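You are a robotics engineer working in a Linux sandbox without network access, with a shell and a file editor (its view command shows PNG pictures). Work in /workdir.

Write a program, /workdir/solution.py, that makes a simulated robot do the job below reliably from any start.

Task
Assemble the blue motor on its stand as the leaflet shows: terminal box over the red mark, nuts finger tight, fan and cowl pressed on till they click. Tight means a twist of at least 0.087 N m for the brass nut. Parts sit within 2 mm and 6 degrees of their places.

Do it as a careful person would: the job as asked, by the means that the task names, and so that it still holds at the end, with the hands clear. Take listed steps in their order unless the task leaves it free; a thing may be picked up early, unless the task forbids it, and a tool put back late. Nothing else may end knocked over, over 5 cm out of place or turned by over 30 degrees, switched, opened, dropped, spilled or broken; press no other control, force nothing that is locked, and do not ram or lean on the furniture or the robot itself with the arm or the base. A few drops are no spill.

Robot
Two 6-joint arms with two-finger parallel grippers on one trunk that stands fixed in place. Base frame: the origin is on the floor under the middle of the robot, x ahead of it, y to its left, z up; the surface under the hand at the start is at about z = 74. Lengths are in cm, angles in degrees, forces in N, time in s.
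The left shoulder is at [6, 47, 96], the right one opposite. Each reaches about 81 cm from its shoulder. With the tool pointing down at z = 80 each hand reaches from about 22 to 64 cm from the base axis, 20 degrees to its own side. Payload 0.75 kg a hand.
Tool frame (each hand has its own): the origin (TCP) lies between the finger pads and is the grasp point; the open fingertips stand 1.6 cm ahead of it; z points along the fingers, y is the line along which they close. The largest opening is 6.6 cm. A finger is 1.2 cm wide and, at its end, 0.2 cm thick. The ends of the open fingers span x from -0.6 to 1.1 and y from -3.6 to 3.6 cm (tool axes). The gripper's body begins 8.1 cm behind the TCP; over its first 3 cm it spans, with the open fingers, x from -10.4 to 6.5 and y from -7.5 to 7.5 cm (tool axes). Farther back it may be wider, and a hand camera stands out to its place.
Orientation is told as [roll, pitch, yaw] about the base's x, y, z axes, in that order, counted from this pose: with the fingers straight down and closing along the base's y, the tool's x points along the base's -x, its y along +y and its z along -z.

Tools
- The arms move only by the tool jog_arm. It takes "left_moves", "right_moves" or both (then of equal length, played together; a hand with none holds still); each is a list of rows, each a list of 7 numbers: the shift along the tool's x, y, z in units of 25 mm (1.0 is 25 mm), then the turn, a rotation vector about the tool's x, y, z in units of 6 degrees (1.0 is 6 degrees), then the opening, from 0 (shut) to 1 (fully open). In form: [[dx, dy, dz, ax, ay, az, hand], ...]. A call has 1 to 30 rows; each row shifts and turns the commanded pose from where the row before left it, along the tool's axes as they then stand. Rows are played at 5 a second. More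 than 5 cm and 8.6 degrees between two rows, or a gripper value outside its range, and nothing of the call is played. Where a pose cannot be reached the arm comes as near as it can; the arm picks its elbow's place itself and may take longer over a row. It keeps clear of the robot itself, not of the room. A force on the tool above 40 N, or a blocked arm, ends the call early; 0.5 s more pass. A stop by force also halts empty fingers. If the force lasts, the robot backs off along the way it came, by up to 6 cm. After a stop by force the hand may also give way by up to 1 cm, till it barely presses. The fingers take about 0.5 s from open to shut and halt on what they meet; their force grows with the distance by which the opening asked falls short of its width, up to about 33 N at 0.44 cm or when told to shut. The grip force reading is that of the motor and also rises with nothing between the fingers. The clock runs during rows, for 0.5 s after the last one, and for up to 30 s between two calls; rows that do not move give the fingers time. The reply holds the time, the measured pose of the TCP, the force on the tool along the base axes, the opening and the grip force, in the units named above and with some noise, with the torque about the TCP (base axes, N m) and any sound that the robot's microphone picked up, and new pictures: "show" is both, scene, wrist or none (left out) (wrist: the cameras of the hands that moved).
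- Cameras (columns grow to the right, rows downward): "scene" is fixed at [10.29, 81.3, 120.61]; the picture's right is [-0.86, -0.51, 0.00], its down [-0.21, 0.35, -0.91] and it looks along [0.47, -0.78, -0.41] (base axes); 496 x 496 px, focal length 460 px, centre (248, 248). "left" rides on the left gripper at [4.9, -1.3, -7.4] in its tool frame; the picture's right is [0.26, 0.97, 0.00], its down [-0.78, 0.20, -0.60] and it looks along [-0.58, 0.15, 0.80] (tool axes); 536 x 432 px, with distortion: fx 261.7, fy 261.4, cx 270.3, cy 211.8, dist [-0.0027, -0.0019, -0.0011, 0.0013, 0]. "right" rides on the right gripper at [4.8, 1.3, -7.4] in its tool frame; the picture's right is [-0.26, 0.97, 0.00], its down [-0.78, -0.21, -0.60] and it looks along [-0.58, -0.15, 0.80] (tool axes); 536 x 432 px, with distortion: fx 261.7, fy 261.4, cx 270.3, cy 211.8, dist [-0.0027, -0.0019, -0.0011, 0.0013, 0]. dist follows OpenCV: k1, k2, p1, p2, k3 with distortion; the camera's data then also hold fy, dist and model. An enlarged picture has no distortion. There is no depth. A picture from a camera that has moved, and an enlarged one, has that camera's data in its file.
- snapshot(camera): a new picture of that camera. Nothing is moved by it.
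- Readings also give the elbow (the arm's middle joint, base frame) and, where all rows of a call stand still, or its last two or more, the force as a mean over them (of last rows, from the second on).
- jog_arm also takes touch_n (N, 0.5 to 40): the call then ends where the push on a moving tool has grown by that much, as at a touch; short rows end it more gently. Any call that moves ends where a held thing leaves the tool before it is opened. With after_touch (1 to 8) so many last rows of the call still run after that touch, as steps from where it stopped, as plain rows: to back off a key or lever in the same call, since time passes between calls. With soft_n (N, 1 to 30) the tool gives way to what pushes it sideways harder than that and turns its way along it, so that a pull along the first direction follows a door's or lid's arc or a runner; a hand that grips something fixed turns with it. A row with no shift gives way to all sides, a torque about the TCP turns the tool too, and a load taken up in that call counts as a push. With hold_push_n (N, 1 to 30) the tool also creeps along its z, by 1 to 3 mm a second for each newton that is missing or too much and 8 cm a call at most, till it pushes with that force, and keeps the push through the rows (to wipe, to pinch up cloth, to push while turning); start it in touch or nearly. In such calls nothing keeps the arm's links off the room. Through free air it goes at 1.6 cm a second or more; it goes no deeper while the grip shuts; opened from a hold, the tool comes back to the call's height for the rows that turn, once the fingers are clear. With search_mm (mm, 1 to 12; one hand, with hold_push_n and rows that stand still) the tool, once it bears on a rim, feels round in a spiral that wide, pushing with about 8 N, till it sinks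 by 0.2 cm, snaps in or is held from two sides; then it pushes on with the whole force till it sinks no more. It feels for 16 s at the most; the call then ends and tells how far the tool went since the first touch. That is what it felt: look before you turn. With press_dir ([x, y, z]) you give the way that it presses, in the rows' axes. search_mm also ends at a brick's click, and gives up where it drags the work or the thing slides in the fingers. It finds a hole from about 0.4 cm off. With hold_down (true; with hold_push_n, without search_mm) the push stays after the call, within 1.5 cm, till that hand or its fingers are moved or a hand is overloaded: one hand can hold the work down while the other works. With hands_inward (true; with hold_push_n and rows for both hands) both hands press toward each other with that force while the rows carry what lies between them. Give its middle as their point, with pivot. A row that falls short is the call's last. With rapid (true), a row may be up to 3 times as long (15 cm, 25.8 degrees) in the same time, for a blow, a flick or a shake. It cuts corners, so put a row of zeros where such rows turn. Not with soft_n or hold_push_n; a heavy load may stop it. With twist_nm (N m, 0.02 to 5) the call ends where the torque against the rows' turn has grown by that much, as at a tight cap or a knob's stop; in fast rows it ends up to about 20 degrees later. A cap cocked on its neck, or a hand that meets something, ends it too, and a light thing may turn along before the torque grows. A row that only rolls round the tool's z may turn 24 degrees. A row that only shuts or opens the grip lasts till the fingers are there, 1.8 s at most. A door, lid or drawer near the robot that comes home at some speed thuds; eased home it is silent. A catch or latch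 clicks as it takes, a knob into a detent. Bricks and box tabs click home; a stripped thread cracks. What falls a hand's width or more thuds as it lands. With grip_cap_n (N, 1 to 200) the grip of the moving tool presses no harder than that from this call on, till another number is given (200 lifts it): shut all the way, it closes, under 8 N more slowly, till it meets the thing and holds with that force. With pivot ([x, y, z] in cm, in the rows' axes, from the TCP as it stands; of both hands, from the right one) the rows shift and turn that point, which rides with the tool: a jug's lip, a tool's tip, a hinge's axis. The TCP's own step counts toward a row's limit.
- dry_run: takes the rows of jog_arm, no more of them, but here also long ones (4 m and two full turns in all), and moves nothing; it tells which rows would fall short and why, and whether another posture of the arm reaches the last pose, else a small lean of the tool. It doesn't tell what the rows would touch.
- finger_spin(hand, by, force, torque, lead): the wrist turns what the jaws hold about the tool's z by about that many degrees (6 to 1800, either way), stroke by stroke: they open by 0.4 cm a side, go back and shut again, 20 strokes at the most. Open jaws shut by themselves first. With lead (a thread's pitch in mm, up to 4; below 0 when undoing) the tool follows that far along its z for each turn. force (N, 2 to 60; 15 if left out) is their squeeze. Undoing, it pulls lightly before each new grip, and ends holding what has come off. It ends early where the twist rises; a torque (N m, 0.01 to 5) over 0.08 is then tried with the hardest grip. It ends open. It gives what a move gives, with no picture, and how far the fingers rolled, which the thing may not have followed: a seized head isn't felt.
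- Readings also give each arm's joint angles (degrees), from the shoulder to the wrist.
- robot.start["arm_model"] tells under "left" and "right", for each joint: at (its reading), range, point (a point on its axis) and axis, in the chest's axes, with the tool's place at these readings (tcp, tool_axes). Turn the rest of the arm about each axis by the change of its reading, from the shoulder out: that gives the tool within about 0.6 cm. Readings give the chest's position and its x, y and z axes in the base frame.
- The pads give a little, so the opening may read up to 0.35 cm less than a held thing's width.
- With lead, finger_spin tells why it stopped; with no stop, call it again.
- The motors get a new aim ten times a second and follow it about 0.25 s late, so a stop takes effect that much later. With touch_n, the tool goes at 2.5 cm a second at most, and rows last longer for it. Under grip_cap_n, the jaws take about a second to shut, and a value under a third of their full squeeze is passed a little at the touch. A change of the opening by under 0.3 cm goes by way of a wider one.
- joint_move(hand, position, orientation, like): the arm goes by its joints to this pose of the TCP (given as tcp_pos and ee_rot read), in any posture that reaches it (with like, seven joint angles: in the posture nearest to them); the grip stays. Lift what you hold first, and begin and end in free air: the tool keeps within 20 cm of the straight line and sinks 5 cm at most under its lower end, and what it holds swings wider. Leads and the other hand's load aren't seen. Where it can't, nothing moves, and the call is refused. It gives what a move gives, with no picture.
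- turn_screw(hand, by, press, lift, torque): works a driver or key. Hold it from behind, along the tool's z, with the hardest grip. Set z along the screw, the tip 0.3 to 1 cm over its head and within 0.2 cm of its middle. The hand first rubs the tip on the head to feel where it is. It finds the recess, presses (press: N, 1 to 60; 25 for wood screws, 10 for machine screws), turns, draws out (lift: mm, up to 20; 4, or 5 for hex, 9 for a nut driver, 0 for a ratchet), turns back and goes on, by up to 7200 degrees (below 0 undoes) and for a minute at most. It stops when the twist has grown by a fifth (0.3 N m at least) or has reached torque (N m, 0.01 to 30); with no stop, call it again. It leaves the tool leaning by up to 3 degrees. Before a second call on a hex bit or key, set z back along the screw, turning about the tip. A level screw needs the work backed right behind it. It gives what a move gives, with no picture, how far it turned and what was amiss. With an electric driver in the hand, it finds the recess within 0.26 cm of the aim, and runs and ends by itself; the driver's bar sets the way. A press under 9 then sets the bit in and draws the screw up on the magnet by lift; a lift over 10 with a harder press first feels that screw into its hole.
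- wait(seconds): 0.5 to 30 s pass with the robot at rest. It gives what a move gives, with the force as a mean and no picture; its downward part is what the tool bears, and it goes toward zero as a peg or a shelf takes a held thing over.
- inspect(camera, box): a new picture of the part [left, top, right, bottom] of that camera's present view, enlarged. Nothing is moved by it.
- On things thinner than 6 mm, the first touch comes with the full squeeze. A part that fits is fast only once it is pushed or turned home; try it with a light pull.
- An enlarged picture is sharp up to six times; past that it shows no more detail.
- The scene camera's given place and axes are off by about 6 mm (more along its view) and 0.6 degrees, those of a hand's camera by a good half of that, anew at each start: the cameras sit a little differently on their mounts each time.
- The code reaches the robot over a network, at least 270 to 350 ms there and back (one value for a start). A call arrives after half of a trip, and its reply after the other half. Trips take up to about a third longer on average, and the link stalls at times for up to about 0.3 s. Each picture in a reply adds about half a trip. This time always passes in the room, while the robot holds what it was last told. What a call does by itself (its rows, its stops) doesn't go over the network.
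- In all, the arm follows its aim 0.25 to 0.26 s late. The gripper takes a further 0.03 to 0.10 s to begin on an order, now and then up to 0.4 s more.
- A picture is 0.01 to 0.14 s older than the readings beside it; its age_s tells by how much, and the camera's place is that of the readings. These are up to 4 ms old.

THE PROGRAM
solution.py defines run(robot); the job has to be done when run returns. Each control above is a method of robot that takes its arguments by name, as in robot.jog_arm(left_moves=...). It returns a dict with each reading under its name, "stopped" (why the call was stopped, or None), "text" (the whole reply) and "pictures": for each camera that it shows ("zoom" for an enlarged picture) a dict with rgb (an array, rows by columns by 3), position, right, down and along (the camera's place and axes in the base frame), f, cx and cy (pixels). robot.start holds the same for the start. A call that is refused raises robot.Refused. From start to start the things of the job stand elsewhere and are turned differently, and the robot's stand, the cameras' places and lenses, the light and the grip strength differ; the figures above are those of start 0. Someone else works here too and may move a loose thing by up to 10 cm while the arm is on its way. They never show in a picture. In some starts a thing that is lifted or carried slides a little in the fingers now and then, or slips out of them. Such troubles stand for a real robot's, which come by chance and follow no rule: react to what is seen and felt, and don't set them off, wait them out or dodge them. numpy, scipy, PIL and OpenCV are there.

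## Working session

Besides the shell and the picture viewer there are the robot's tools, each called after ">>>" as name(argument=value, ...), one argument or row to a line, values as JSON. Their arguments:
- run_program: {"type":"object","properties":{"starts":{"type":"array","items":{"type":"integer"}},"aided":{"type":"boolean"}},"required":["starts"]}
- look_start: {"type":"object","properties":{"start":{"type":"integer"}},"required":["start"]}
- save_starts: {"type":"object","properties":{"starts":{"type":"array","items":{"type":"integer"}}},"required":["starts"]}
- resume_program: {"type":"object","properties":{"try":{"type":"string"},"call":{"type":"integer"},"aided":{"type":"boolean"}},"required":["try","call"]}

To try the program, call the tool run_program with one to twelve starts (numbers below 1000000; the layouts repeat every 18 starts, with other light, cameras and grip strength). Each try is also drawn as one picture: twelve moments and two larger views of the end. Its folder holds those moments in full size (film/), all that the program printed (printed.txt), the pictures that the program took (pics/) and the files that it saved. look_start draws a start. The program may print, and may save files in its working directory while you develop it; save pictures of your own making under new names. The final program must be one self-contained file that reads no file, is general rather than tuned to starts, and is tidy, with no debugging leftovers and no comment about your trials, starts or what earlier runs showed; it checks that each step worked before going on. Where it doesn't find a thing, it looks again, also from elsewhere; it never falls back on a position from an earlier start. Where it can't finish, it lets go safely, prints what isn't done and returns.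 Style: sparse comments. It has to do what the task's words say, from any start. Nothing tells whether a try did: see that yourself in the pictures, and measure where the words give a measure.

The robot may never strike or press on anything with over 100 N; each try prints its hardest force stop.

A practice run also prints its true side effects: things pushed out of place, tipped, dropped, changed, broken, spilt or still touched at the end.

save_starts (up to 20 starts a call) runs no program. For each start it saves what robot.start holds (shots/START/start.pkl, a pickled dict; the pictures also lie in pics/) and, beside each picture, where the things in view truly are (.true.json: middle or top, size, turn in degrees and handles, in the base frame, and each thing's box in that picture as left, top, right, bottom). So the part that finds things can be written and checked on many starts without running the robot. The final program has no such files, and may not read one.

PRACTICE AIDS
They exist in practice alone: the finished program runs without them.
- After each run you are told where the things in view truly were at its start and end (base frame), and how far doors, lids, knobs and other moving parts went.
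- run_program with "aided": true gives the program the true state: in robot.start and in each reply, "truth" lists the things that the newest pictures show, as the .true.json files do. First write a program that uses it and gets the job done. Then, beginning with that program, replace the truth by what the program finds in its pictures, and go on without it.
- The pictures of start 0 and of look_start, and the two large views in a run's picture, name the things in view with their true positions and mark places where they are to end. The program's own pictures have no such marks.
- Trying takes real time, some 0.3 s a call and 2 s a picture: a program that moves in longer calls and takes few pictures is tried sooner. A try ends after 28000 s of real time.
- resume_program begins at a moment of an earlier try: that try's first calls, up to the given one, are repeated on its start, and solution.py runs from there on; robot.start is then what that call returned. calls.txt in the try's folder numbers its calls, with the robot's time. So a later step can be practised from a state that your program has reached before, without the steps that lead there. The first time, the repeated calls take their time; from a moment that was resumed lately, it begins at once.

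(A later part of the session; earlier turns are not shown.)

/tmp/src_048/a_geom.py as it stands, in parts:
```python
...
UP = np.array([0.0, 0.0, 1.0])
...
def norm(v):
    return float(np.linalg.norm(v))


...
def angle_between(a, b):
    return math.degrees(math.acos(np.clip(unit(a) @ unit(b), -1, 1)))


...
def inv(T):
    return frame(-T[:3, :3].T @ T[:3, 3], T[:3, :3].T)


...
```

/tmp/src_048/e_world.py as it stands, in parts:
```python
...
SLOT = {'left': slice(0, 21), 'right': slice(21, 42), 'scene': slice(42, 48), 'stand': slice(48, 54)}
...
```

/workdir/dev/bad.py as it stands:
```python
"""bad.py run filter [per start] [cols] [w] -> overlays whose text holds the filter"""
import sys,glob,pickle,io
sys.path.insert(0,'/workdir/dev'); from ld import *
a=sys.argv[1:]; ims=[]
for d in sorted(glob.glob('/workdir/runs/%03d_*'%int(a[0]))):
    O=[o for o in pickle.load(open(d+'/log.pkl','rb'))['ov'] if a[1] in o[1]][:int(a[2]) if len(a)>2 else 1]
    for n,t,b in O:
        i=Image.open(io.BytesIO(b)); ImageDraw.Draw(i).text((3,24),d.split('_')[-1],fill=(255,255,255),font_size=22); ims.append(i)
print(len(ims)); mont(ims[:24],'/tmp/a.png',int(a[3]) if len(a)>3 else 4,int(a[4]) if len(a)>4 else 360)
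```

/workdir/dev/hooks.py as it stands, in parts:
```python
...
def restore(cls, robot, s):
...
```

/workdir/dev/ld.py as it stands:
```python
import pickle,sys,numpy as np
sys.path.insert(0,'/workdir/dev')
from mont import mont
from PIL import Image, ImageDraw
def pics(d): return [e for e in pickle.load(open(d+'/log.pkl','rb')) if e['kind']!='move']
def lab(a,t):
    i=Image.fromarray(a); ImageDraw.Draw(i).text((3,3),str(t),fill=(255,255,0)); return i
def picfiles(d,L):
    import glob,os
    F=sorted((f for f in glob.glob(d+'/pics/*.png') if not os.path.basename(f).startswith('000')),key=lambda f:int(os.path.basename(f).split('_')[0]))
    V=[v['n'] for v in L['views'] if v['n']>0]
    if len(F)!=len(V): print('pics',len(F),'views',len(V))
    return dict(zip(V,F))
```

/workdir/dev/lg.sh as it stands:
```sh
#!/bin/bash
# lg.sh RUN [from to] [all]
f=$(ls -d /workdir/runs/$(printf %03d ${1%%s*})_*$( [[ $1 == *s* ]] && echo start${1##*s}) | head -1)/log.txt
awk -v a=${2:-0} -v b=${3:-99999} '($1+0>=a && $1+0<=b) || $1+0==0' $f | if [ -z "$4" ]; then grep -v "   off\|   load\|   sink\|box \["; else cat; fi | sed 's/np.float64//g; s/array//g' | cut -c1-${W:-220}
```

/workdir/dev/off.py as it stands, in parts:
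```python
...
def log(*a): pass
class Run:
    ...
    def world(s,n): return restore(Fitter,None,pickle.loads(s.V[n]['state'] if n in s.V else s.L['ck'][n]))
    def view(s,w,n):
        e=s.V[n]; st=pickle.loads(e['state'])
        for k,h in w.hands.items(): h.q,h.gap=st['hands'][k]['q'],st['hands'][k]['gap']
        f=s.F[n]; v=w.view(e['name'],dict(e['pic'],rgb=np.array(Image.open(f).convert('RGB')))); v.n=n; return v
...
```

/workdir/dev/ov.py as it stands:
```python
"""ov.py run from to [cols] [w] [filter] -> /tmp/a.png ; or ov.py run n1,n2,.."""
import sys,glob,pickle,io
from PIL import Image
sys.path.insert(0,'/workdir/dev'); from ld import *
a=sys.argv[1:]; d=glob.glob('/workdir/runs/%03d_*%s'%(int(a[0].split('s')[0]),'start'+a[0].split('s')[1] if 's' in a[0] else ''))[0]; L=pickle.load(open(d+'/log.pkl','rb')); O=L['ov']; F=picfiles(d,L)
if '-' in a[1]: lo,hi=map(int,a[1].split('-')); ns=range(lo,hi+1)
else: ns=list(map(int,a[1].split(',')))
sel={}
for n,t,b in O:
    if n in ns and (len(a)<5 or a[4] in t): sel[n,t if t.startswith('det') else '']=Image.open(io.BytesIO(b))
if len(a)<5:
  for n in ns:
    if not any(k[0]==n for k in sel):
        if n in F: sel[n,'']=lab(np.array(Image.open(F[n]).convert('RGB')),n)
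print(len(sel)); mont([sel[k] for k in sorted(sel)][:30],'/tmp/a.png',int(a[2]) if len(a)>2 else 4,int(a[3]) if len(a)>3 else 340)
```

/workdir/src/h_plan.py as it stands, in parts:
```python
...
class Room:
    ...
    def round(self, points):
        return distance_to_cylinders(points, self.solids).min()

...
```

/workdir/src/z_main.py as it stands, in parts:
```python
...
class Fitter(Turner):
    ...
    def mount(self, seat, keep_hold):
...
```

```bash
cd /workdir && W=170 dev/lg.sh 51s66 185 219 all | grep -v "detect\|load 1" | cut -c1-150| grep -v "fit right stator 0.[0-9]*/0.[0-9]* stand" | tail -36;  python dev/ov.py 51s66 $(W=170 dev/lg.sh 51s66 190 224 all | grep "load 0" | cut -d' ' -f1 | tr '\n' ',' | sed 's/,$//') 3 500
```

```text
190    off [-0.04  0.06 -0.03] [ 0.43 -0.06  0.08] 2.80
191 gap 4.18 for 4.15
193    load 0 0 0.55 0.60 0.39
193 taken [ 0.13  0.07 -0.46 -2.15  4.64 -1.47] [ -3.8  -0.2 -11. ]
193 bring 7.17 0
196    load 0 0 0.61 0.60 0.30
196   fit right stator 0.61/0.40 d [-0.02  0.06 -0.03  0.09  0.6   0.63]
196    off [ 0.59 -0.37  0.13] [ 1.22 -1.96 -0.41] -7.10
197    off [ 0.37 -0.2   0.51] [ 1.37 -2.18 -0.57] -8.89
198    load 0 0 0.59 0.60 0.29
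198   fit right stator 0.59/0.48 d [-0.04  0.02 -0.03 -0.08  0.48  0.37]
198    off [ 0.31 -0.25 -0.37] [ 1.4  -2.56 -0.96] -8.89
199    off [ 0.11 -0.1  -0.  ] [ 1.47 -2.65 -1.05] -8.80
200    off [ 0.03 -0.02  0.14] [ 1.52 -2.63 -0.96] -8.76
200 === CK hover real 383 cpu 45 clock 361.50
200    sink [ 0.03  0.02 -0.41] [ -9.97 -10.71  -8.76]
201    sink [-0.18  0.1  -0.2 ] [ 3.5  3.6 -4.9]
202    sink [-0.17  0.14  0.09] [ 3.6  2.8 -3.7]
202    sink [-0.17  0.14 -6.86] [ 3.6  2.8 -3.7]
203    sink [-0.02 -0.12 -6.46] [-1.5 -1.7  0.7]
204    sink [ 0.01 -0.12 -6.04] [-2.1 -3.6 -0.3]
205    sink [ 0.07 -0.46 -5.69] [-2.5 -3.5  3.7]
206    sink [ 0.08 -0.53 -5.68] [-4.7 -4.7  5.1]
207    sink [ 0.13 -0.59 -5.47] [-5.8 -6.   5.8]
208    sink [ 0.16 -0.62 -5.3 ] [-7.5 -8.7  6. ]
209    sink [ 0.13 -0.66 -5.11] [-5.9 -6.1  5.9]
210    sink [ 0.12 -0.65 -5.  ] [-5.5 -4.9  5.4]
211    sink [ 0.17 -0.71 -4.81] [-7.9 -7.8  5.8]
212    sink [ 0.33 -0.66 -4.24] [-4.6 -4.3  4.2]
213    sink [ 0.48 -0.65 -3.63] [-8.9 -9.1  4.4]
214    sink [ 0.47 -0.78 -3.45] [-8.2 -6.3  4.4]
215    sink [ 0.5  -0.86 -3.3 ] [-7.1 -5.5  5.8]
216    sink [ 0.51 -0.9  -3.29] [-6.4 -7.5  8. ]
217    sink [ 0.53 -0.91 -3.22] [-9.3 -9.7  9.3]
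218    sink [ 0.52 -0.89 -3.2 ] [ -8.7 -10.2   8.9]
219    sink [ 0.46 -0.73 -3.  ] [ -9.7 -13.   11.4]
5
```

View /tmp/a.png

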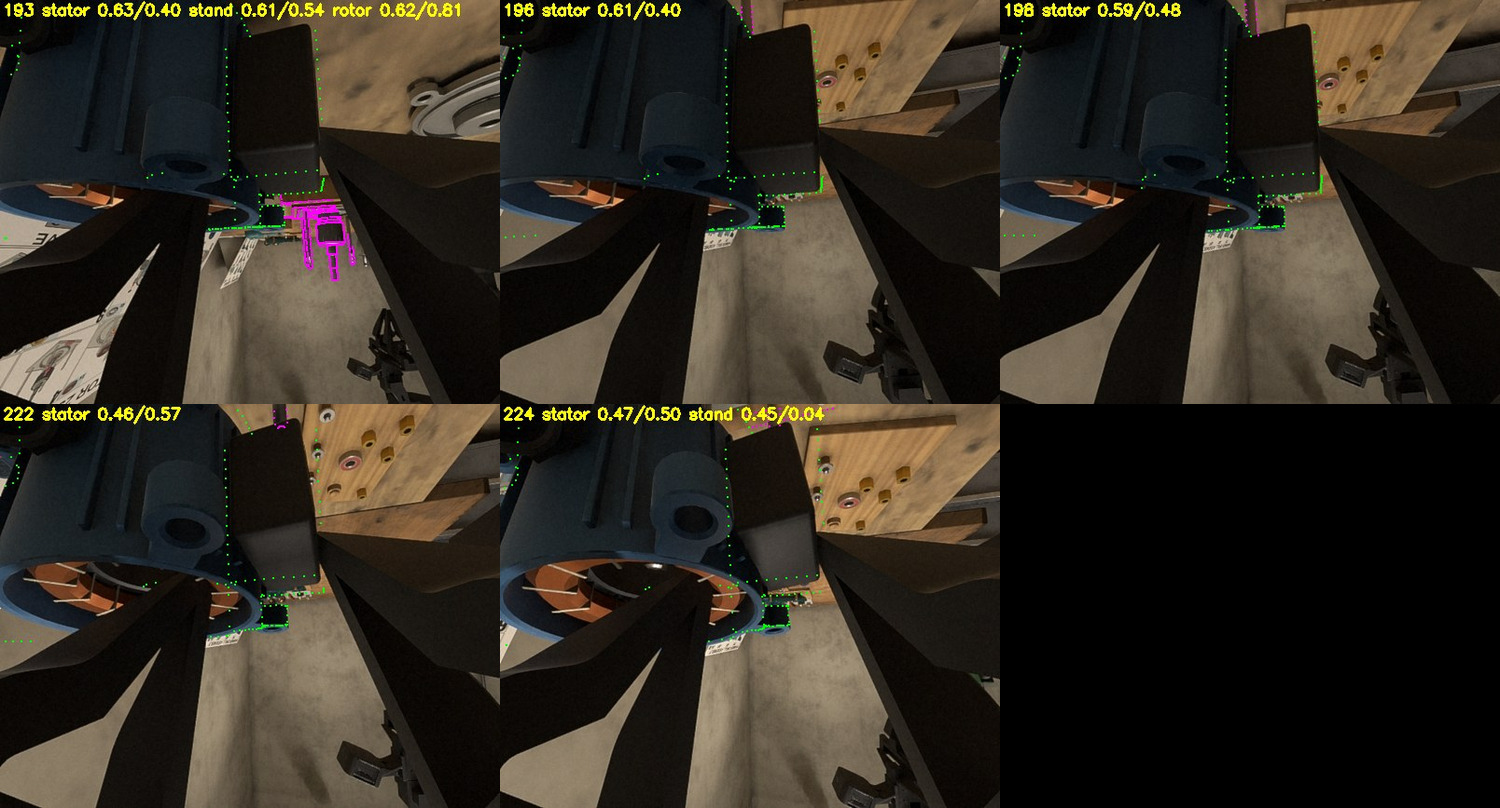

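```bash
cd /workdir && cat > dev/t52.py <<'E'
exec(open('/workdir/dev/off.py').read())
import re
for d in sorted(sum((glob.glob('/workdir/runs/%03d_start*'%int(a)) for a in sys.argv[1:]),[])):
    lines=open(d+'/log.txt').read().split('\n')
    a=[i for i,l in enumerate(lines) if 'CK step 3 ' in l]; b=[i for i,l in enumerate(lines) if 'CK step 4 ' in l]
    if not a: continue
    seg=lines[a[0]:b[0] if b else None]
    hov=[i for i,l in enumerate(seg) if 'CK hover' in l]
    if not hov: print(d[-11:],'no hover'); continue
    R=Run(d.split('/')[-1]); n=int(seg[hov[0]].split()[0]); w=restore(Fitter,None,pickle.loads(R.L['ck'][n]))
    h=[h for h in w.hands.values() if h.load][0]
    lean=angle_between(inv(h.load.local)[:3,2],-UP)
    fit=[l for l in seg[:hov[0]] if ' fit ' in l][-1].split(' d [')[0].split('fit')[1]
    end=next(i for i in range(hov[0]+1,len(seg)) if 'down' in seg[i] or 'bring' in seg[i] or 'TROUBLE' in seg[i])
    sk=np.array([[float(x) for x in re.findall(r'-?\d+\.\d*',l)] for l in seg[hov[0]:end] if ' sink ' in l])
    print(d[-11:],'lean %.0f'%lean,'hovers',len(hov),'sinks',len(sk),'end',sk[-1,:3],'Fmax %.0f'%sk[:,5].max(),fit)
E
python dev/t52.py 47 48 51
```

```text
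047_start20 no hover
047_start21 no hover
047_start24 lean 19 hovers 1 sinks 13 end [ 0.12  0.03 -0.03] Fmax -2  left stator 0.64/0.74 stand 0.66/0.23 rotor 0.40/0.06
047_start26 no hover
047_start27 no hover
047_start31 no hover
048_start37 lean 17 hovers 1 sinks 13 end [ 0.15 -0.25 -0.01] Fmax -4  right stator 0.70/0.71 stand 0.73/0.20 rotor 0.57/0.07
048_start38 lean 19 hovers 1 sinks 12 end [ 0.12 -0.07 -0.04] Fmax -5  left stator 0.62/0.67 stand 0.70/0.17 rotor 0.09/0.08
048_start39 lean 18 hovers 1 sinks 12 end [-0.15  0.    0.05] Fmax -2  right stator 0.68/0.74 stand 0.69/0.20 rotor 0.36/0.13
048_start40 no hover
048_start42 lean 18 hovers 1 sinks 15 end [ 0.15  0.1  -0.06] Fmax 4  left stator 0.59/0.78 stand 0.30/0.25 rotor 0.04/0.30
048_start43 no hover
048_start44 no hover
048_start45 no hover
048_start46 lean 18 hovers 1 sinks 20 end [-0.06 -0.28 -0.01] Fmax 8  right stator 0.56/0.78 stand 0.26/0.28 rotor 0.09/0.07
048_start49 lean 21 hovers 1 sinks 13 end [ 0.06 -0.13  0.05] Fmax -5  left stator 0.59/0.69 stand 0.44/0.30 rotor 0.24/0.13
048_start52 no hover
051_start55 lean 17 hovers 1 sinks 15 end [ 0.15 -0.25 -0.08] Fmax 8  right stator 0.67/0.72 stand 0.59/0.20 rotor 0.28/0.11
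051_start56 lean 24 hovers 1 sinks 12 end [0.08 0.06 0.13] Fmax -2  left stator 0.56/0.71 stand 0.40/0.32 rotor 0.06/0.22
051_start59 lean 19 hovers 1 sinks 14 end [ 0.12 -0.05  0.04] Fmax 9  left stator 0.70/0.65 stand 0.80/0.15 rotor 0.13/0.06
051_start61 lean 37 hovers 2 sinks 24 end [-0.39 -0.28 -7.32] Fmax 10  right stator 0.62/0.49 stand 0.80/0.07
051_start62 lean 30 hovers 1 sinks 12 end [-0.07 -0.11  0.21] Fmax 1  right stator 0.57/0.72 stand 0.41/0.17 rotor 0.11/0.16
051_start66 lean 48 hovers 1 sinks 21 end [ 0.46 -0.73 -3.  ] Fmax 11  right stator 0.59/0.48
051_start68 lean 19 hovers 1 sinks 13 end [-0.12  0.01  0.09] Fmax 3  right stator 0.66/0.67 stand 0.69/0.12 rotor 0.30/0.09
051_start69 lean 39 hovers 1 sinks 10 end [ 0.18  0.2  -0.02] Fmax 2  right stator 0.68/0.47 stand 0.71/0.09
051_start71 lean 19 hovers 1 sinks 12 end [ 0.   -0.03 -0.01] Fmax -1  left stator 0.66/0.68 stand 0.68/0.20 rotor 0.19/0.10
```

```bash
cd /workdir && m(){ grep -E "^($2) " runs/051_start$1/moves.txt | cut -c1-170 | sed 's/lag.*gap/gap/'; }; l(){ W=170 dev/lg.sh 51s$1 $2 $3 all | grep -v "detect\|load 1\|fit \|CK" | cut -c1-130; }; l 56 160 184 | tail -22; m 56 "17[3-6]"; echo; l 69 186 196 | tail -9; m 69 "19[1-5]"; echo; l 69 278 289 | tail -9; m 69 "28[4-8]"; echo; l 71 183 198 | tail -8; m 71 "18[89]|19[0-5]"
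```

```text
160 SITS rotor 0.51 0.94 0.96
161 legs [('right', ([36.09,  0.06]), 101), ('left', ([36.09,  0.06]), 101)] ['end shield']
161 plan end shield 0.15 left 0.00 [32.7  16.5  74.13]
167    off [ 0.1  -0.06 -2.02] [-0.37  0.13  0.22] 2.60
168    off [-0.01  0.04 -0.8 ] [-0.52 -0.08  0.16] 1.80
169    off [-0.11  0.04 -0.48] [-0.35  0.06  0.23] 3.00
170    off [-0.04  0.03 -0.18] [-0.27  0.13  0.21] 2.30
171    off [-0.02  0.03 -0.02] [-0.22  0.17  0.2 ] 2.20
172 gap 3.54 for 3.60
174    load 0 0 0.11 0.70 0.81
174 taken [ 0.01 -0.   -0.02  0.19  0.05 -0.19] [ 0.3 -0.9 -4.2]
174 bring 0.08 90
175   ! jog_arm stopped in row 1 (left hand): the held thing left the tool; the commanded pose is now the measured one
176 TROUBLE the end shield has slipped
176 legs [('right', ([34.09,  6.06]), -169), ('left', ([34.09,  6.06]), -169)] []
181 box [ 0.61 -0.    0.   -0.05]
183 TROUBLE the stator is no longer where it was
173 l rows 7 tcp [34.94  5.9  79.48] gap 2.55 F [ 0. -1. -4.] M [-0.16 -0.06  0.01] 

188 box [ 0.51 -0.08  0.16 -0.03]
188    off [ 0.27  0.16 -3.66] [0.17 0.39 0.05] 3.10
189    off [-0.05 -0.06 -1.44] [0.21 0.18 0.16] 2.60
190    off [ 0.03 -0.1  -0.66] [ 0.2   0.05 -0.15] 2.40
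191    off [ 0.01 -0.04 -0.23] [ 0.2   0.06 -0.14] 2.80
192    off [ 0.02  0.04 -0.04] [ 0.19  0.06 -0.04] 2.70
193 gap 4.18 for 4.15
194   ! jog_arm stopped in row 7 (right hand): the held thing left the tool; the commanded pose is now the measured one
195 TROUBLE the stator has slipped
191 r rows 4 tcp [ 54.41 -20.49  79.82] gap 5.41 F [-5. -2.  3.] M [0.04 0.12 0.13] 
192 r rows 3 tcp [ 54.44 -20.57  79.63] gap 5.41 F [-4. -2.  3.] M [-0.02  0.14  0.17] 
193 r rows 1 tcp [ 54.59 -20.45  79.74] gap 4.18 F [-5. -1.  3.] M [-0.07 -0.15 -0.15] 

283    off [ 0.01  0.03 -1.85] [-0.01  0.39  0.35] 2.00
284    off [ 0.13  0.03 -0.68] [-0.15  0.34  0.31] 3.40
285    off [0.15 0.05 0.18] [-0.61 -0.05  0.37] 2.10
286 gap 3.54 for 3.60
287   ! jog_arm stopped in row 7 (left hand): the held thing left the tool; the commanded pose is now the measured one
288 TROUBLE the end shield has slipped
284 l rows 7 tcp [41.52 -6.62 77.75] gap 4.49 F [ 3. -2.  3.] M [ 0.18  0.09 -0.01] 
285 l rows 4 tcp [41.49 -6.62 76.9 ] gap 4.49 F [-9. 13.  2.] M [-0.16 -0.17  0.02] 
286 l rows 1 tcp [41.51 -6.63 76.9 ] gap 3.54 F [-6.  9.  3.] M [ 0.24 -0.02  0.  ] 

185    sink [ 0.08 -0.12 -1.9 ] [-1.4  0.8  1.2]
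186    sink [ 0.05 -0.09 -1.36] [-2.4  2.3  2. ]
187    sink [ 0.   -0.06 -0.98] [-0.1  0.5  1.3]
188    sink [-0.04  0.01 -0.65] [-0.5 -0.1  5.5]
189    sink [-0.05  0.03 -0.63] [-3.7  3.9  9.8]
192 legs [('right', ([33.08,  5.22]), -169), ('left', ([33.08,  5.22]), -169)] []
195 box [ 0.63  0.01  0.01 -0.05]
197 TROUBLE the stator is no longer where it was
188 l rows 3 tcp [32.83 19.51 76.93] gap 3.65 F [-0. -0.  6.] M [ 0.24  0.09 -0.01] 
189 l rows 3 tcp [32.83 19.5  76.91] gap 3.65 F [-4.  4. 10.] M [0.05 0.01 0.01] 
190 l rows 1 tcp [32.83 19.5  76.91] gap 3.65 F [-1.  0.  2.] M [-0.11 -0.19 -0.05] 
191 l rows 1 tcp [32.76 19.5  76.93] gap 4.14 F [-2.  2.  1.] M [-0.08 -0.12 -0.03] 
192 l rows 7 tcp [32.96 19.28 79.53] gap 4.14 F [-0. -1. -5.] M [-0.14 -0.11 -0.01] 
193 l rows 19 tcp [ 33.05  41.01 100.77] gap 4.14 F [ 6. -2.  1.] M [-0.07 -0.16  0.01] 
194 r rows 14 tcp [48.57 -5.84 92.7 ] gap 6.61 F [-6. -6. -1.] M [-0.07  0.08  0.  ] 
```

```bash
cd /workdir && cat > dev/fn.sh <<'E'
m(){ grep -E "^($2) " /workdir/runs/$(printf %03d ${1%%s*})_start${1##*s}/moves.txt | cut -c1-190 | sed 's/lag.*gap/gap/'; }
M(){ grep -E "^($2) " /workdir/runs/$(printf %03d ${1%%s*})_start${1##*s}/moves.txt | cut -c1-190; }
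l(){ W=170 /workdir/dev/lg.sh $1 $2 $3 all | grep -v "detect\|load 1\|fit \|CK\|stops so far: [0-9]*$" | cut -c1-130; }
L(){ W=170 /workdir/dev/lg.sh $1 $2 $3 | grep -v "detect\|fit \|CK\|stops so far: [0-9]*$" | cut -c1-130; }
E
. dev/fn.sh; L 51s65 70 300 | head -30; l 51s65 84 118 | head -40; M 51s65 "9[0-9]"; l 51s65 283 297;
```

```text
71 FOUND washer [40.41 28.42 75.9 ] 0.89
73 edge 0.36 22.80
73 lacking []
74 plan spacer ring 2.56 left 0.00 [0. 0. 0.]
82 gap 2.41 for 2.50
84 taken [-0.24 -0.19  0.38  1.58 -1.61  1.26] [-0.6  0.1 -5.2]
84 bring 0.38 150
122 down [-0.02 -0.05  1.54] 0.75
123 bring 0.45 150
158 down [ 0.05 -0.06  1.56] 0.75
159 bring 0.48 150
187 down [ 0.06 -0.02  1.55] 0.75
188 TROUBLE the spacer ring does not go on
188 bring 0.59 150
224 down [ 0.16 -0.08  1.58] 0.75
225 bring 0.75 150
265 down [0.09 0.   1.57] 0.75
266 bring 0.67 150
278 down [0.01 0.02 1.58] 0.75
279 TROUBLE the spacer ring does not go on
279 bring 0.15 315
291 plan spacer ring 2.45 left 0.00 [0. 0. 0.]
297 TROUBLE the fingers do not get round the spacer ring
297 plan spacer ring 2.69 left 0.00 [0. 0. 0.]
84    load 0 0 0.81 0.97 0.83
84 taken [-0.24 -0.19  0.38  1.58 -1.61  1.26] [-0.6  0.1 -5.2]
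84 bring 0.38 150
88    load 0 0 0.83 0.97 0.83
88    off [ 0.2   0.   -1.08] [-1.1   0.55  0.18] 2.80
89    off [-0.07  0.12 -0.33] [-0.14  0.01 -0.13] 2.10
90    off [-0.11  0.09 -0.09] [-0.07  0.07 -0.11] 2.40
91    load 0 0 0.82 0.94 0.82
91    off [-0.06  0.01 -0.81] [-1.04 -0.51 -0.18] 2.40
92    off [ 0.    0.05 -0.36] [-0.98 -0.48 -0.15] 1.70
93    off [-0.09  0.05 -0.25] [-0.8  -0.28  0.07] 8.70
94    off [-0.16  0.05 -0.24] [-0.71 -0.18  0.18] 11.40
95    off [-0.31  0.07 -1.29] [-0.58 -0.02  0.04] -5.40
96    off [-0.21  0.08 -1.12] [-0.22  0.39  0.17] -2.00
97    off [-0.01  0.08 -0.5 ] [-0.17  0.42  0.22] -2.50
98    off [-0.07  0.05 -0.41] [-0.01  0.73  0.34] -2.30
99    off [-0.09  0.02 -0.24] [0.19 0.94 0.56] 2.70
100    off [-0.16  0.03 -0.24] [0.4  1.18 0.57] 4.20
101    off [-0.15  0.03 -0.25] [0.6 1.4 0.5] 4.30
102    off [-0.14  0.02 -0.25] [0.75 1.57 0.51] 5.90
103    off [-0.14  0.02 -0.26] [0.93 1.89 0.53] 6.10
105    load 0 0 0.85 0.97 0.83
105    off [-0.04 -0.03 -0.5 ] [0.6  1.59 0.46] 6.90
106    off [ 0.11  0.   -0.46] [-0.02  0.21 -0.05] 5.50
107    off [-0.06  0.02 -0.45] [-0.17  0.05  0.03] 8.00
108    off [-0.08  0.02 -0.44] [-0.16  0.07  0.13] 13.90
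109    off [-0.19  0.01 -0.46] [0.25 0.52 0.35] 16.90
110    off [-0.25  0.02 -1.35] [0.29 0.72 0.33] -4.00
111    off [-0.19  0.01 -1.12] [0.64 1.09 0.27] -2.50
112    off [ 0.04  0.01 -0.48] [0.7  1.15 0.32] -1.50
113    off [-0.06 -0.   -1.03] [0.56 1.01 0.27] 0.60
114    off [-0.06  0.01 -0.5 ] [0.7  1.14 0.21] 2.70
115    off [-0.1   0.01 -0.48] [0.26 0.66 0.07] 6.60
116    off [-0.15  0.03 -0.45] [0.49 0.77 0.17] 12.00
117    off [-0.17  0.02 -1.52] [0.63 1.07 0.06] -4.30
118    off [-0.11  0.03 -0.96] [0.97 1.44 0.11] -2.00
90 l rows 3 tcp [50.02 13.09 82.15] lag [-0.27 -0.6   0.16  0.14 -0.33 -0.12] q [38. 53. 53.  1. 77. -4.] gap 2.41 F [-2.  0.  2.] M [ 0.16  0.11 -0.05] 
92 l rows 4 tcp [50.   13.17 81.71] lag [-0.24 -0.38 -0.16  0.14 -0.23 -0.1 ] q [37. 53. 53.  1. 76. -4.] gap 2.41 F [-2.  2.  2.] M [ 0.16  0.09 -0.02] 
93 l rows 3 tcp [50.07 13.12 81.6 ] lag [-0.28 -0.16 -0.14  0.13 -0.19  0.08] q [37. 53. 53.  1. 76. -4.] gap 2.41 F [ 3. -3.  9.] M [ 0.07  0.18 -0.09] 
94 l rows 3 tcp [50.11 13.08 81.59] lag [-0.31 -0.19  0.34  0.12 -0.5   0.14] q [37. 53. 53.  1. 75. -4.] gap 2.41 F [ 2. -3. 11.] M [ 0.07  0.24 -0.07] 
95 l rows 4 tcp [50.22 12.97 82.64] lag [ 0.07 -2.47 -0.45 -0.15 -0.03  0.04] q [37. 53. 52.  1. 77. -4.] gap 2.41 F [ 2. -1. -5.] M [-0.13 -0.13 -0.01] 
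96 l rows 6 tcp [50.12 13.04 82.47] lag [-0.06 -2.04 -0.01 -0.18 -0.34  0.01] q [37. 52. 54.  1. 75. -4.] gap 2.41 F [10. -7. -2.] M [ 0.12  0.13 -0.02] 
97 l rows 5 tcp [49.96 13.17 81.85] lag [-0.12 -1.92 -0.1  -0.18 -0.32 -0.04] q [37. 52. 56.  1. 74. -4.] gap 2.41 F [10. -7. -2.] M [0.1  0.18 0.02] 
98 l rows 3 tcp [50.02 13.16 81.76] lag [-0.18 -1.61  0.04 -0.11 -0.42 -0.02] q [37. 52. 56.  1. 73. -4.] gap 2.41 F [ 8. -6. -2.] M [0.09 0.11 0.04] 
99 l rows 3 tcp [50.03 13.18 81.6 ] lag [-0.18 -1.36  0.13 -0.12 -0.47  0.17] q [37. 52. 56.  1. 72. -5.] gap 2.41 F [ 8. -6.  3.] M [ 0.09  0.26 -0.02] 
283    load 0 0 0.94 0.96 0.82
283    off [-0.18  0.2  -1.18] [0.82 0.08 0.38] 2.70
284    off [ 0.08  0.04 -0.39] [ 0.    0.05 -0.02] 1.80
285    off [0.1  0.05 0.01] [-0.24 -0.12 -0.01] 1.60
285    sink [ 0.1  -0.06 -1.89] [-3.3  5.1  1.6]
286    sink [ 0.1  -0.06 -1.43] [-3.4  5.1  2.1]
287    sink [ 0.06 -0.03 -1.  ] [-2.9  5.6  2.5]
288    sink [-0.    0.1  -1.02] [-3.1  6.6  8.6]
291 plan spacer ring 2.45 left 0.00 [0. 0. 0.]
295    off [ 0.2   0.07 -2.02] [ 0.07 -0.14  0.36] 2.90
296    off [ 0.14  0.02 -0.86] [-0.19 -0.34 -0.16] 7.80
297    off [ 0.12  0.01 -0.85] [-0.21 -0.34 -0.17] 18.80
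297 TROUBLE the fingers do not get round the spacer ring
297 plan spacer ring 2.69 left 0.00 [0. 0. 0.]
```

```bash
cd /workdir && . dev/fn.sh; for s in 55 56 59 60 61 62 63 65 66 68 69 71; do echo -n "$s: "; W=100 dev/lg.sh 51s$s 0 2 | grep fit | sed 's/ d .*//' | tr '\n' ' '; echo; W=250 dev/lg.sh 51s$s 0 40 | grep errors | sed 's/stand.*//'; done;  python dev/ov.py 51s65 1,2,84 3 500
```

```text
55: 1   fit left f 0.78/1.00 f 0.91/1.00 2   fit right f 0.78/1.00 f 0.82/1.00 
20 errors left [ 0.01 -0.5   0.64 -0.82 -1.24 -0.51  0.33 -0.15 -0.32 -0.22 -0.27  0.05  0.12 -0.03 -0.01] 
33 errors right [ 0.81  0.08  0.05 -2.59  0.64  1.22  0.64 -0.1  -0.16 -0.05 -0.11  0.48  0.12 -0.    0.06] 
56: 1   fit left f 0.75/1.00 f 0.70/1.00 2   fit right f 0.96/1.00 f 0.81/1.00 
18 errors left [ 0.04 -0.39  0.37  2.52 -0.09  2.07  0.18  0.14 -0.24  0.1  -0.11 -0.21  0.19  0.01  0.06] 
31 errors right [ 0.54  0.13  0.16 -2.02  0.6  -0.33 -0.18 -0.06  0.11 -0.19  0.36  0.1   0.03 -0.    0.01] 
59: 2   fit right f 0.93/1.00 f 0.87/0.98 
18 errors left [-0.36  0.04 -0.05  0.08 -1.96 -0.92 -0.13  0.18  0.51  0.17 -0.14  0.   -0.08  0.   -0.22] 
31 errors right [ 0.93  0.17 -0.2  -3.11 -0.96  1.85  0.09 -0.23  0.24  0.05  0.01 -0.21  0.01  0.   -0.07] 
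60: 1   fit left f 0.78/0.96 f 0.73/1.00 2   fit right f 0.95/1.00 f 0.71/1.00 
18 errors left [ 0.38  0.27 -0.07 -3.65 -1.   -1.27 -0.05  0.11  0.5  -0.59 -0.15  0.07 -0.05  0.   -0.18] 
31 errors right [ 0.2   0.   -0.18 -0.55 -0.48 -2.04 -0.26 -0.06 -0.48 -0.03  0.34  0.3  -0.01 -0.01 -0.02] 
61: 1   fit left f 0.68/0.96 f 0.71/1.00 2   fit right f 0.96/1.00 f 0.72/0.98 
18 errors left [-0.09 -0.29  0.05  1.7   1.55 -1.29  0.31  0.32  0.1   0.12  0.34 -0.13  0.09  0.   -0.09] 
31 errors right [ 0.15 -0.06 -0.04 -0.38  1.76 -2.34 -0.2  -0.24  0.09 -0.04  0.18  0.01 -0.04  0.01 -0.1 ] 
62: 2   fit right f 0.90/1.00 f 0.73/1.00 
18 errors left [ 0.11  0.06  0.18 -1.35 -2.18  2.01 -0.27  0.2   0.53  0.03  0.08 -0.04 -0.07 -0.01 -0.22] 
31 errors right [-0.35  0.51 -0.6  -0.18  0.77 -2.6   0.03  0.16  0.1   0.43  0.36 -0.01 -0.08 -0.01  0.05] 
63: 1   fit left f 0.87/1.00 f 0.71/1.00 2   fit right f 0.86/1.00 f 0.54/1.00 
18 errors left [-0.23 -0.37  0.21  2.59  1.03  2.05 -0.2   0.14 -0.12  0.18 -0.1   0.09  0.03 -0.01 -0.12] 
31 errors right [ 0.18 -0.85  0.46 -0.19  1.31 -2.53  0.04 -0.06  0.08 -0.14  0.43 -0.89  0.12 -0.05  0.23] 
65: 1   fit left f 0.73/1.00 f 0.55/1.00 2   fit right f 0.88/1.00 f 0.81/1.00 
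18 errors left [-0.4  -1.81  1.3  -1.93 -0.61 -1.59  0.14 -0.34  0.26  0.14  0.77 -1.17  0.64 -0.2   1.03] 
31 errors right [ 0.39  0.18 -0.28 -0.67 -0.86 -1.25  0.46 -0.36 -0.48  0.14 -0.53 -0.03  0.04 -0.01 -0.05] 
66: 1   fit left f 0.75/1.00 f 0.88/1.00 
18 errors left [ 0.08 -0.22  0.24 -1.37 -0.52 -0.63  0.43 -0.03 -0.1  -0.06  0.24 -0.14  0.06  0.   -0.02] 
31 errors right [-1.02  0.12 -0.29  3.35 -0.58  1.68 -0.62 -0.35  0.59 -0.01 -0.14  0.03 -0.08  0.01 -0.2 ] 
68: 1   fit left f 0.78/1.00 f 0.93/1.00 2   fit right f 0.76/1.00 f 0.73/1.00 
24 errors left [-0.33  0.01 -0.06  1.15  1.03 -3.4  -0.15 -0.08 -0.02  0.22 -0.03 -0.4  -0.09 -0.01 -0.07] 
37 errors right [ 0.56  0.02  0.16 -1.22 -0.88  3.75 -0.12  0.15 -0.39  0.31 -0.09 -0.08 -0.15 -0.03 -0.22] 
69: 1   fit left f 0.74/1.00 f 0.96/0.99 2   fit right f 0.82/1.00 f 0.80/1.00 
20 errors left [-0.28 -0.19  0.35 -0.16  0.61 -3.51 -0.02 -0.25  0.41  0.09 -0.03  0.25 -0.06 -0.03 -0.21] 
33 errors right [-0.3   0.02 -0.1   1.11  0.96 -1.84  0.    0.19  0.11  0.13  0.19 -0.21  0.01  0.01  0.04] 
71: 1   fit left f 0.89/1.00 f 0.77/1.00 2   fit right f 0.92/1.00 f 0.77/1.00 
18 errors left [ 0.31 -0.24  0.31  0.19 -0.47 -0.75 -0.03 -0.22  0.27  0.07  0.19 -0.19  0.05 -0.01 -0.03] 
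31 errors right [ 0.59  0.26 -0.31 -2.78  2.02  2.02 -0.26  0.09  0.35 -0.29  0.08 -0.02 -0.03  0.    0.01] 
3
```

View /tmp/a.png

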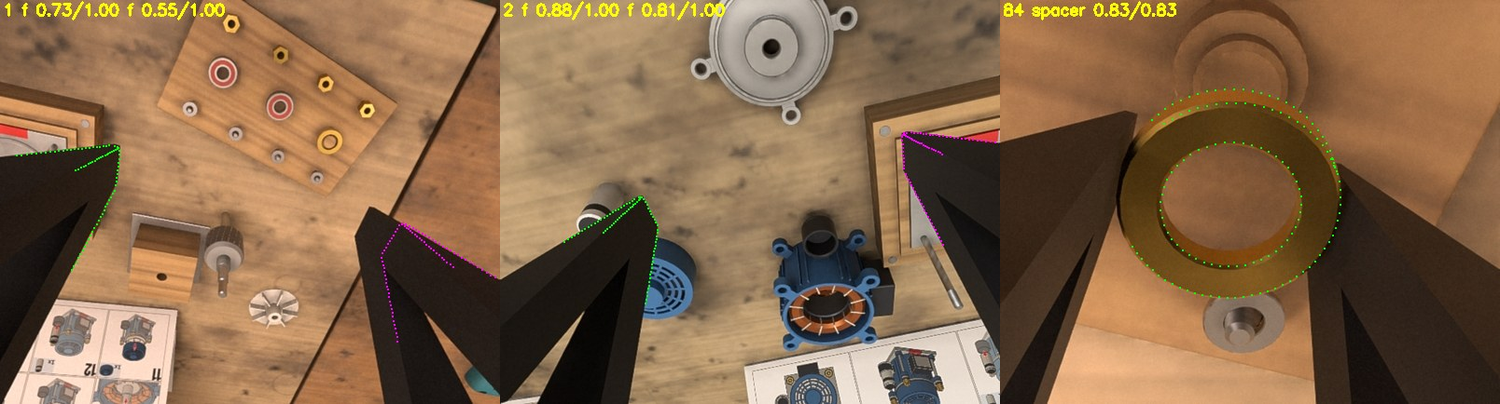

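```bash
cd /workdir && grep -n "def fingertip_shape" -A11 src/b_parts.py; cat > dev/t53.py <<'E'
exec(open('/workdir/dev/off.py').read())
for d in sorted(sum((glob.glob('/workdir/runs/%03d_start*'%int(a)) for a in sys.argv[1:]),[])):
    R=Run(d.split('/')[-1]); out=[]
    for n in (1,2):
        if n not in R.V: continue
        res=[]
        for depth in (0,0.5,-0.5,1,-1):
          for order in (1,-1):
            w=R.world(n); v=R.view(w,n); v.free[:]=1; hand=w.hands[v.name]
            fingers=w.fingers(hand)[::order]
            start=np.zeros(54); start[SLOT[hand.name]][6:9]=depth*hand.mount[:3,2]
            w.fit(v,fingers,search=0.9,start=start)()
            res.append((np.mean([f.match for f in fingers]),min(f.match for f in fingers),hand.errors[6:9].copy()))
        b=max(res,key=lambda r:r[0])
        out.append('%.2f/%.2f first %.2f d%.2f n%d %s'%(b[0],b[1],res[0][0],norm(b[2]-res[0][2]),sum(norm(r[2]-b[2])<0.08 for r in res),b[2].round(2)))
    print(d[-11:],' | '.join(out))
E
python dev/t53.py 48 51
```

```text
101:def fingertip_shape(side):
102-    """One finger's end in the tool's frame, with the jaws shut."""
103-    tip = np.array([(-0.17, -0.02, 1.58), (0.83, -0.02, 1.58), (0.83, 0.15, 1.58), (-0.17, 0.15, 1.58)]) * [1, side, 1]
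104-    top = np.array([(-0.97, 0.2, -0.6), (1.25, 0.2, -0.6), (1.25, 1.15, -0.6), (-0.97, 1.15, -0.6)]) * [1, side, 1]
105-    s = Shape(0.1).hull(np.r_[tip, top])
106-    for i in range(4):
107-        s.line(tip[i], top[i], np.sign(tip[i] - tip.mean(0)))
108-        s.line(tip[i], tip[i - 1], unit(tip[i] + tip[i - 1] - 2 * tip.mean(0)) + UP)
109-    return s
110-
111-
112-FINGERTIPS = {side: fingertip_shape(side) for side in (-1, 1)}
048_start36 0.86/0.78 first 0.86 d0.00 n6 [-0.43 -0.13  0.53] | 0.91/0.90 first 0.91 d0.00 n9 [ 0.14 -0.15  0.26]
048_start37 0.75/0.68 first 0.75 d0.00 n6 [-0.07  0.04  0.49] | 0.89/0.81 first 0.89 d0.00 n6 [ 0.19 -0.03 -0.09]
048_start38 0.75/0.73 first 0.75 d0.00 n6 [-0.18  0.16 -0.1 ] | 0.82/0.71 first 0.82 d0.00 n7 [-0.06 -0.37 -0.02]
048_start39 0.74/0.73 first 0.74 d0.00 n5 [-0.08  0.01  0.21] | 0.80/0.73 first 0.80 d0.00 n6 [ 0.57  0.08 -0.29]
048_start40 0.79/0.74 first 0.79 d0.00 n7 [ 0.07 -0.47 -0.24] | 0.82/0.72 first 0.82 d0.00 n8 [-0.2  -0.09 -0.1 ]
048_start42 0.76/0.71 first 0.76 d0.00 n8 [0.06 0.23 0.05] | 0.74/0.66 first 0.74 d0.00 n6 [ 0.12  0.3  -0.21]
048_start43 0.84/0.82 first 0.84 d0.00 n8 [-0.32 -0.04  0.11] | 0.85/0.73 first 0.85 d0.00 n9 [-0.26  0.07  0.04]
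048_start44 0.83/0.75 first 0.83 d0.00 n6 [ 0.16 -0.05 -0.29] | 0.82/0.73 first 0.82 d0.00 n6 [-0.08 -0.05 -0.24]
048_start45 0.72/0.71 first 0.72 d0.00 n6 [ 0.22  0.08 -0.25] | 0.82/0.80 first 0.57 d0.65 n4 [-0.6  -0.15  0.52]
048_start46 0.83/0.82 first 0.83 d0.00 n6 [-0.24  0.32  0.46] | 0.78/0.73 first 0.78 d0.00 n6 [ 0.45 -0.17 -0.38]
048_start49 0.75/0.72 first 0.75 d0.00 n7 [-0.14 -0.43 -0.02] | 0.83/0.73 first 0.83 d0.00 n8 [-0.24 -0.22  0.36]
048_start52 0.76/0.72 first 0.76 d0.00 n8 [-0.04  0.2   0.25] | 0.88/0.84 first 0.88 d0.00 n6 [ 0.11  0.33 -0.16]
051_start55 0.85/0.78 first 0.85 d0.00 n6 [ 0.31 -0.12 -0.34] | 0.80/0.78 first 0.80 d0.00 n6 [ 0.64 -0.14 -0.2 ]
051_start56 0.72/0.70 first 0.72 d0.00 n6 [ 0.18  0.14 -0.25] | 0.89/0.81 first 0.89 d0.00 n7 [-0.14 -0.05  0.11]
051_start59 0.78/0.78 first 0.59 d0.71 n5 [-0.08  0.22  0.63] | 0.90/0.87 first 0.90 d0.00 n6 [ 0.09 -0.22  0.23]
051_start60 0.76/0.73 first 0.76 d0.00 n5 [-0.07  0.17  0.49] | 0.83/0.71 first 0.83 d0.00 n6 [-0.23 -0.08 -0.43]
051_start61 0.70/0.68 first 0.70 d0.00 n6 [0.35 0.29 0.13] | 0.84/0.72 first 0.84 d0.00 n7 [-0.17 -0.23  0.1 ]
051_start62 0.74/0.69 first 0.52 d0.88 n4 [-0.34  0.25  0.66] | 0.81/0.73 first 0.81 d0.00 n6 [0.07 0.11 0.11]
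051_start63 0.79/0.71 first 0.79 d0.00 n7 [-0.21  0.12 -0.1 ] | 0.78/0.72 first 0.70 d0.79 n5 [ 0.24  0.3  -0.48]
051_start65 0.71/0.71 first 0.64 d1.38 n4 [ 0.61 -0.04 -0.7 ] | 0.84/0.81 first 0.84 d0.00 n5 [ 0.41 -0.36 -0.51]
051_start66 0.81/0.75 first 0.81 d0.00 n6 [ 0.46 -0.01 -0.1 ] | 0.72/0.68 first 0.37 d1.38 n3 [-0.71 -0.42  0.76]
051_start68 0.86/0.78 first 0.86 d0.00 n8 [-0.15 -0.07 -0.01] | 0.74/0.73 first 0.74 d0.00 n7 [-0.12  0.11 -0.37]
051_start69 0.85/0.74 first 0.85 d0.00 n7 [-0.03 -0.27  0.44] | 0.81/0.80 first 0.81 d0.00 n7 [0.03 0.18 0.09]
051_start71 0.83/0.77 first 0.83 d0.00 n8 [-0.02 -0.21  0.27] | 0.84/0.77 first 0.84 d0.00 n5 [-0.25  0.12  0.37]
```

```bash
cd /workdir && . dev/fn.sh; L 51s68 200 460 | grep -n "SITS\|down" | tr '\n' ';' | cut -c1-900; echo; l 51s55 130 215 | grep -v " off " | cut -c1-70 | tr '\n' ';' | cut -c1-2600; echo; L 51s62 880 943 | tr '\n' ';' | cut -c1-800;  python dev/bad.py 51 "NOT SEATED" 2 4 350
```

```text
4:239 down [-0.01 -0.1   0.69] 0.80;5:242 SITS stator 0.70 0.85 0.66;10:275 down [-0.03  0.08  0.25] 0.10;11:278 SITS bearing 0.92 0.74 0.74;16:308 down [0.05 0.06 0.08] 0.00;17:312 SITS end shield 0.78 0.99 0.73;22:333 down [ 0.   -0.02  0.98] 0.30;23:336 SITS washer 0.74 0.98 0.80;28:359 down [ 0.02 -0.    1.05] 0.30;29:362 SITS washer 0.68 0.98 0.87;34:392 down [-0.02  0.02  1.08] 0.30;35:395 SITS washer 0.84 0.94 0.90;40:418 down [-0.04  0.02  0.63] 0.30;41:421 SITS washer 0.46 0.86 0.80;42:423 SITS washer 0.42 0.87 0.80;43:445 SITS washer 0.42 0.85 0.81;44:449 SITS washer 0.42 0.68 0.81;

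137 gap 1.34 for 1.40;139    load 0 0 0.76 0.88 0.75;139 taken [-0.63 -0.01  0.6   0.24 -5.29  0.02] [10.   1.2 -8.5];139 bring 6.87 180;142    load 0 0 0.79 0.86 0.67;145    load 0 0 0.79 0.86 0.67;147    sink [-0.01 -0.01 -0.58] [-4.2  6.9 -1.4];148    sink [-0.06  0.08 -0.29] [ 0.  -1.2 -0.1];149    sink [-0.2   0.13 -0.28] [ 1.  -4.6  3.8];150    sink [-0.25  0.15 -0.27] [ 1.3 -4.6  6.8];151    sink [-0.27  0.16 -0.27] [ 2.2 -4.6  6.2];152    sink [-0.27  0.16 -0.27] [ 2.8 -6.   7.5];152    sink [-0.27  0.16 -5.07] [ 2.8 -6.   7.5];153    sink [-0.28  0.15 -5.06] [ 2.6 -4.1  9.8];154    sink [-0.25  0.14 -5.04] [ 1.8 -2.1  9.1];155    sink [-0.3   0.13 -5.04] [-0.2  2.4  6.6];156    sink [-0.3   0.13 -5.04] [0.3 1.3 8.4];157    sink [-0.54  0.11 -5.05] [ 1.4 -2.4 10.1];158 bring 6.83 180;160    load 0 0 0.80 0.91 0.65;164    load 0 0 0.81 0.86 0.70;166    sink [ 0.02  0.02 -0.48] [-4.4  6.5 -2.1];167    sink [-0.03  0.17 -0.31] [-0.1 -0.7 -0.6];168    sink [-0.12  0.19 -0.29] [-0.8 -1.6  2.2];169    sink [-0.25  0.2  -0.27] [ 1.3 -5.2  6.2];170    sink [-0.26  0.2  -0.28] [ 3.3 -5.5  5.4];171    sink [-0.24  0.16 -0.28] [ 4.1 -6.   6.3];172    sink [-0.19  0.13 -0.29] [ 4.8 -6.7  7.6];172    sink [-0.19  0.13 -5.09] [ 4.8 -6.7  7.6];173    sink [-0.19  0.13 -5.08] [ 2.  -3.6  6.7];174    sink [-0.2   0.13 -5.09] [ 1.3 -3.1  8.1];175    sink [-0.22  0.16 -5.08] [0.9 0.  9.1];176    sink [-0.26  0.2  -5.08] [ 0.5  0.8 10.3];177    sink [-0.28  0.19 -5.08] [ 1.1 -2.5 10.2];178 bring 7.24 180;180    load 0 0 0.82 0.74 0.67;184    load 0 0 0.82 0.86 0.69;190    sink [ 0.01  0.03 -0.54] [ 2.3 -5.1 -3.1];191    sink [-0.01 -0.   -0.32] [ 1.1 -3.7 -1.3];192    sink [-0.19  0.06 -0.3 ] [ 0.1 -2.7  2.6];193    sink [-0.23  0.09 -0.3 ] [-0.6 -1.4  3.3];194    sink [-0.29  0.1  -0.3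 ] [ 0.2 -3.   5.8];195    sink [-0.31  0.11 -0.3 ] [0.2 0.1 6.3];196    sink [-0.3   0.12 -0.29] [ 2.1 -4.3  8. ];196    sink [-0.3   0.12 -5.09] [ 2.1 -4.3  8. ];197    sink [-0.25  0.08 -5.07] [-0.4  3.1  6.5];198    sink [-0.25  0.08 -5.07] [-0.6  2.1  6.9];199    sink [-0.25  0.08 -5.07] [-1.   1.9  8.8];200    sink [-0.48  0.13 -5.04] [-0.5  2.2  9. ];201    sink [-0.59  0.14 -5.05] [ 1.8 -1.5  9. ];202 TROUBLE the rotor does not go on;202 bring 7.36 180;204    load 0 0 0.81 0.75 0.69;207    load 0 0 0.82 0.86 0.69;213    sink [-0.04 -0.04 -0.6 ] [ 1.  -5.  -3.4];214    sink [-0.09  0.11 -0.57] [ 0.3 -2.2 -1.2];215    sink [-0.09  0.15 -0.32] [-0.1 -0.1  0.8];

880 taken [-0.06 -0.03  0.    0.21 -0.45 -0.1 ] [ 0.1  0.  -4.9];880 bring 5.67 135;884 bring inf 315;887 bring 5.67 135;893 TROUBLE the capacitor is not seen in the fingers;894 bring 0.88 330;905 plan capacitor 3.50 right 16.00 [0.   5.85 1.5 ];914 gap 2.35 for 2.50;916 taken [-0.39  0.   -0.13  0.01 -1.01  0.45] [ 0.7  0.7 -5.3];916 bring 2.04 165;934 down [0.04 0.18 0.11] 0;938 SITS capacitor 0.91 0.73 0.83;943 END real 2343 cpu 126 clock 1817.40;
8
```

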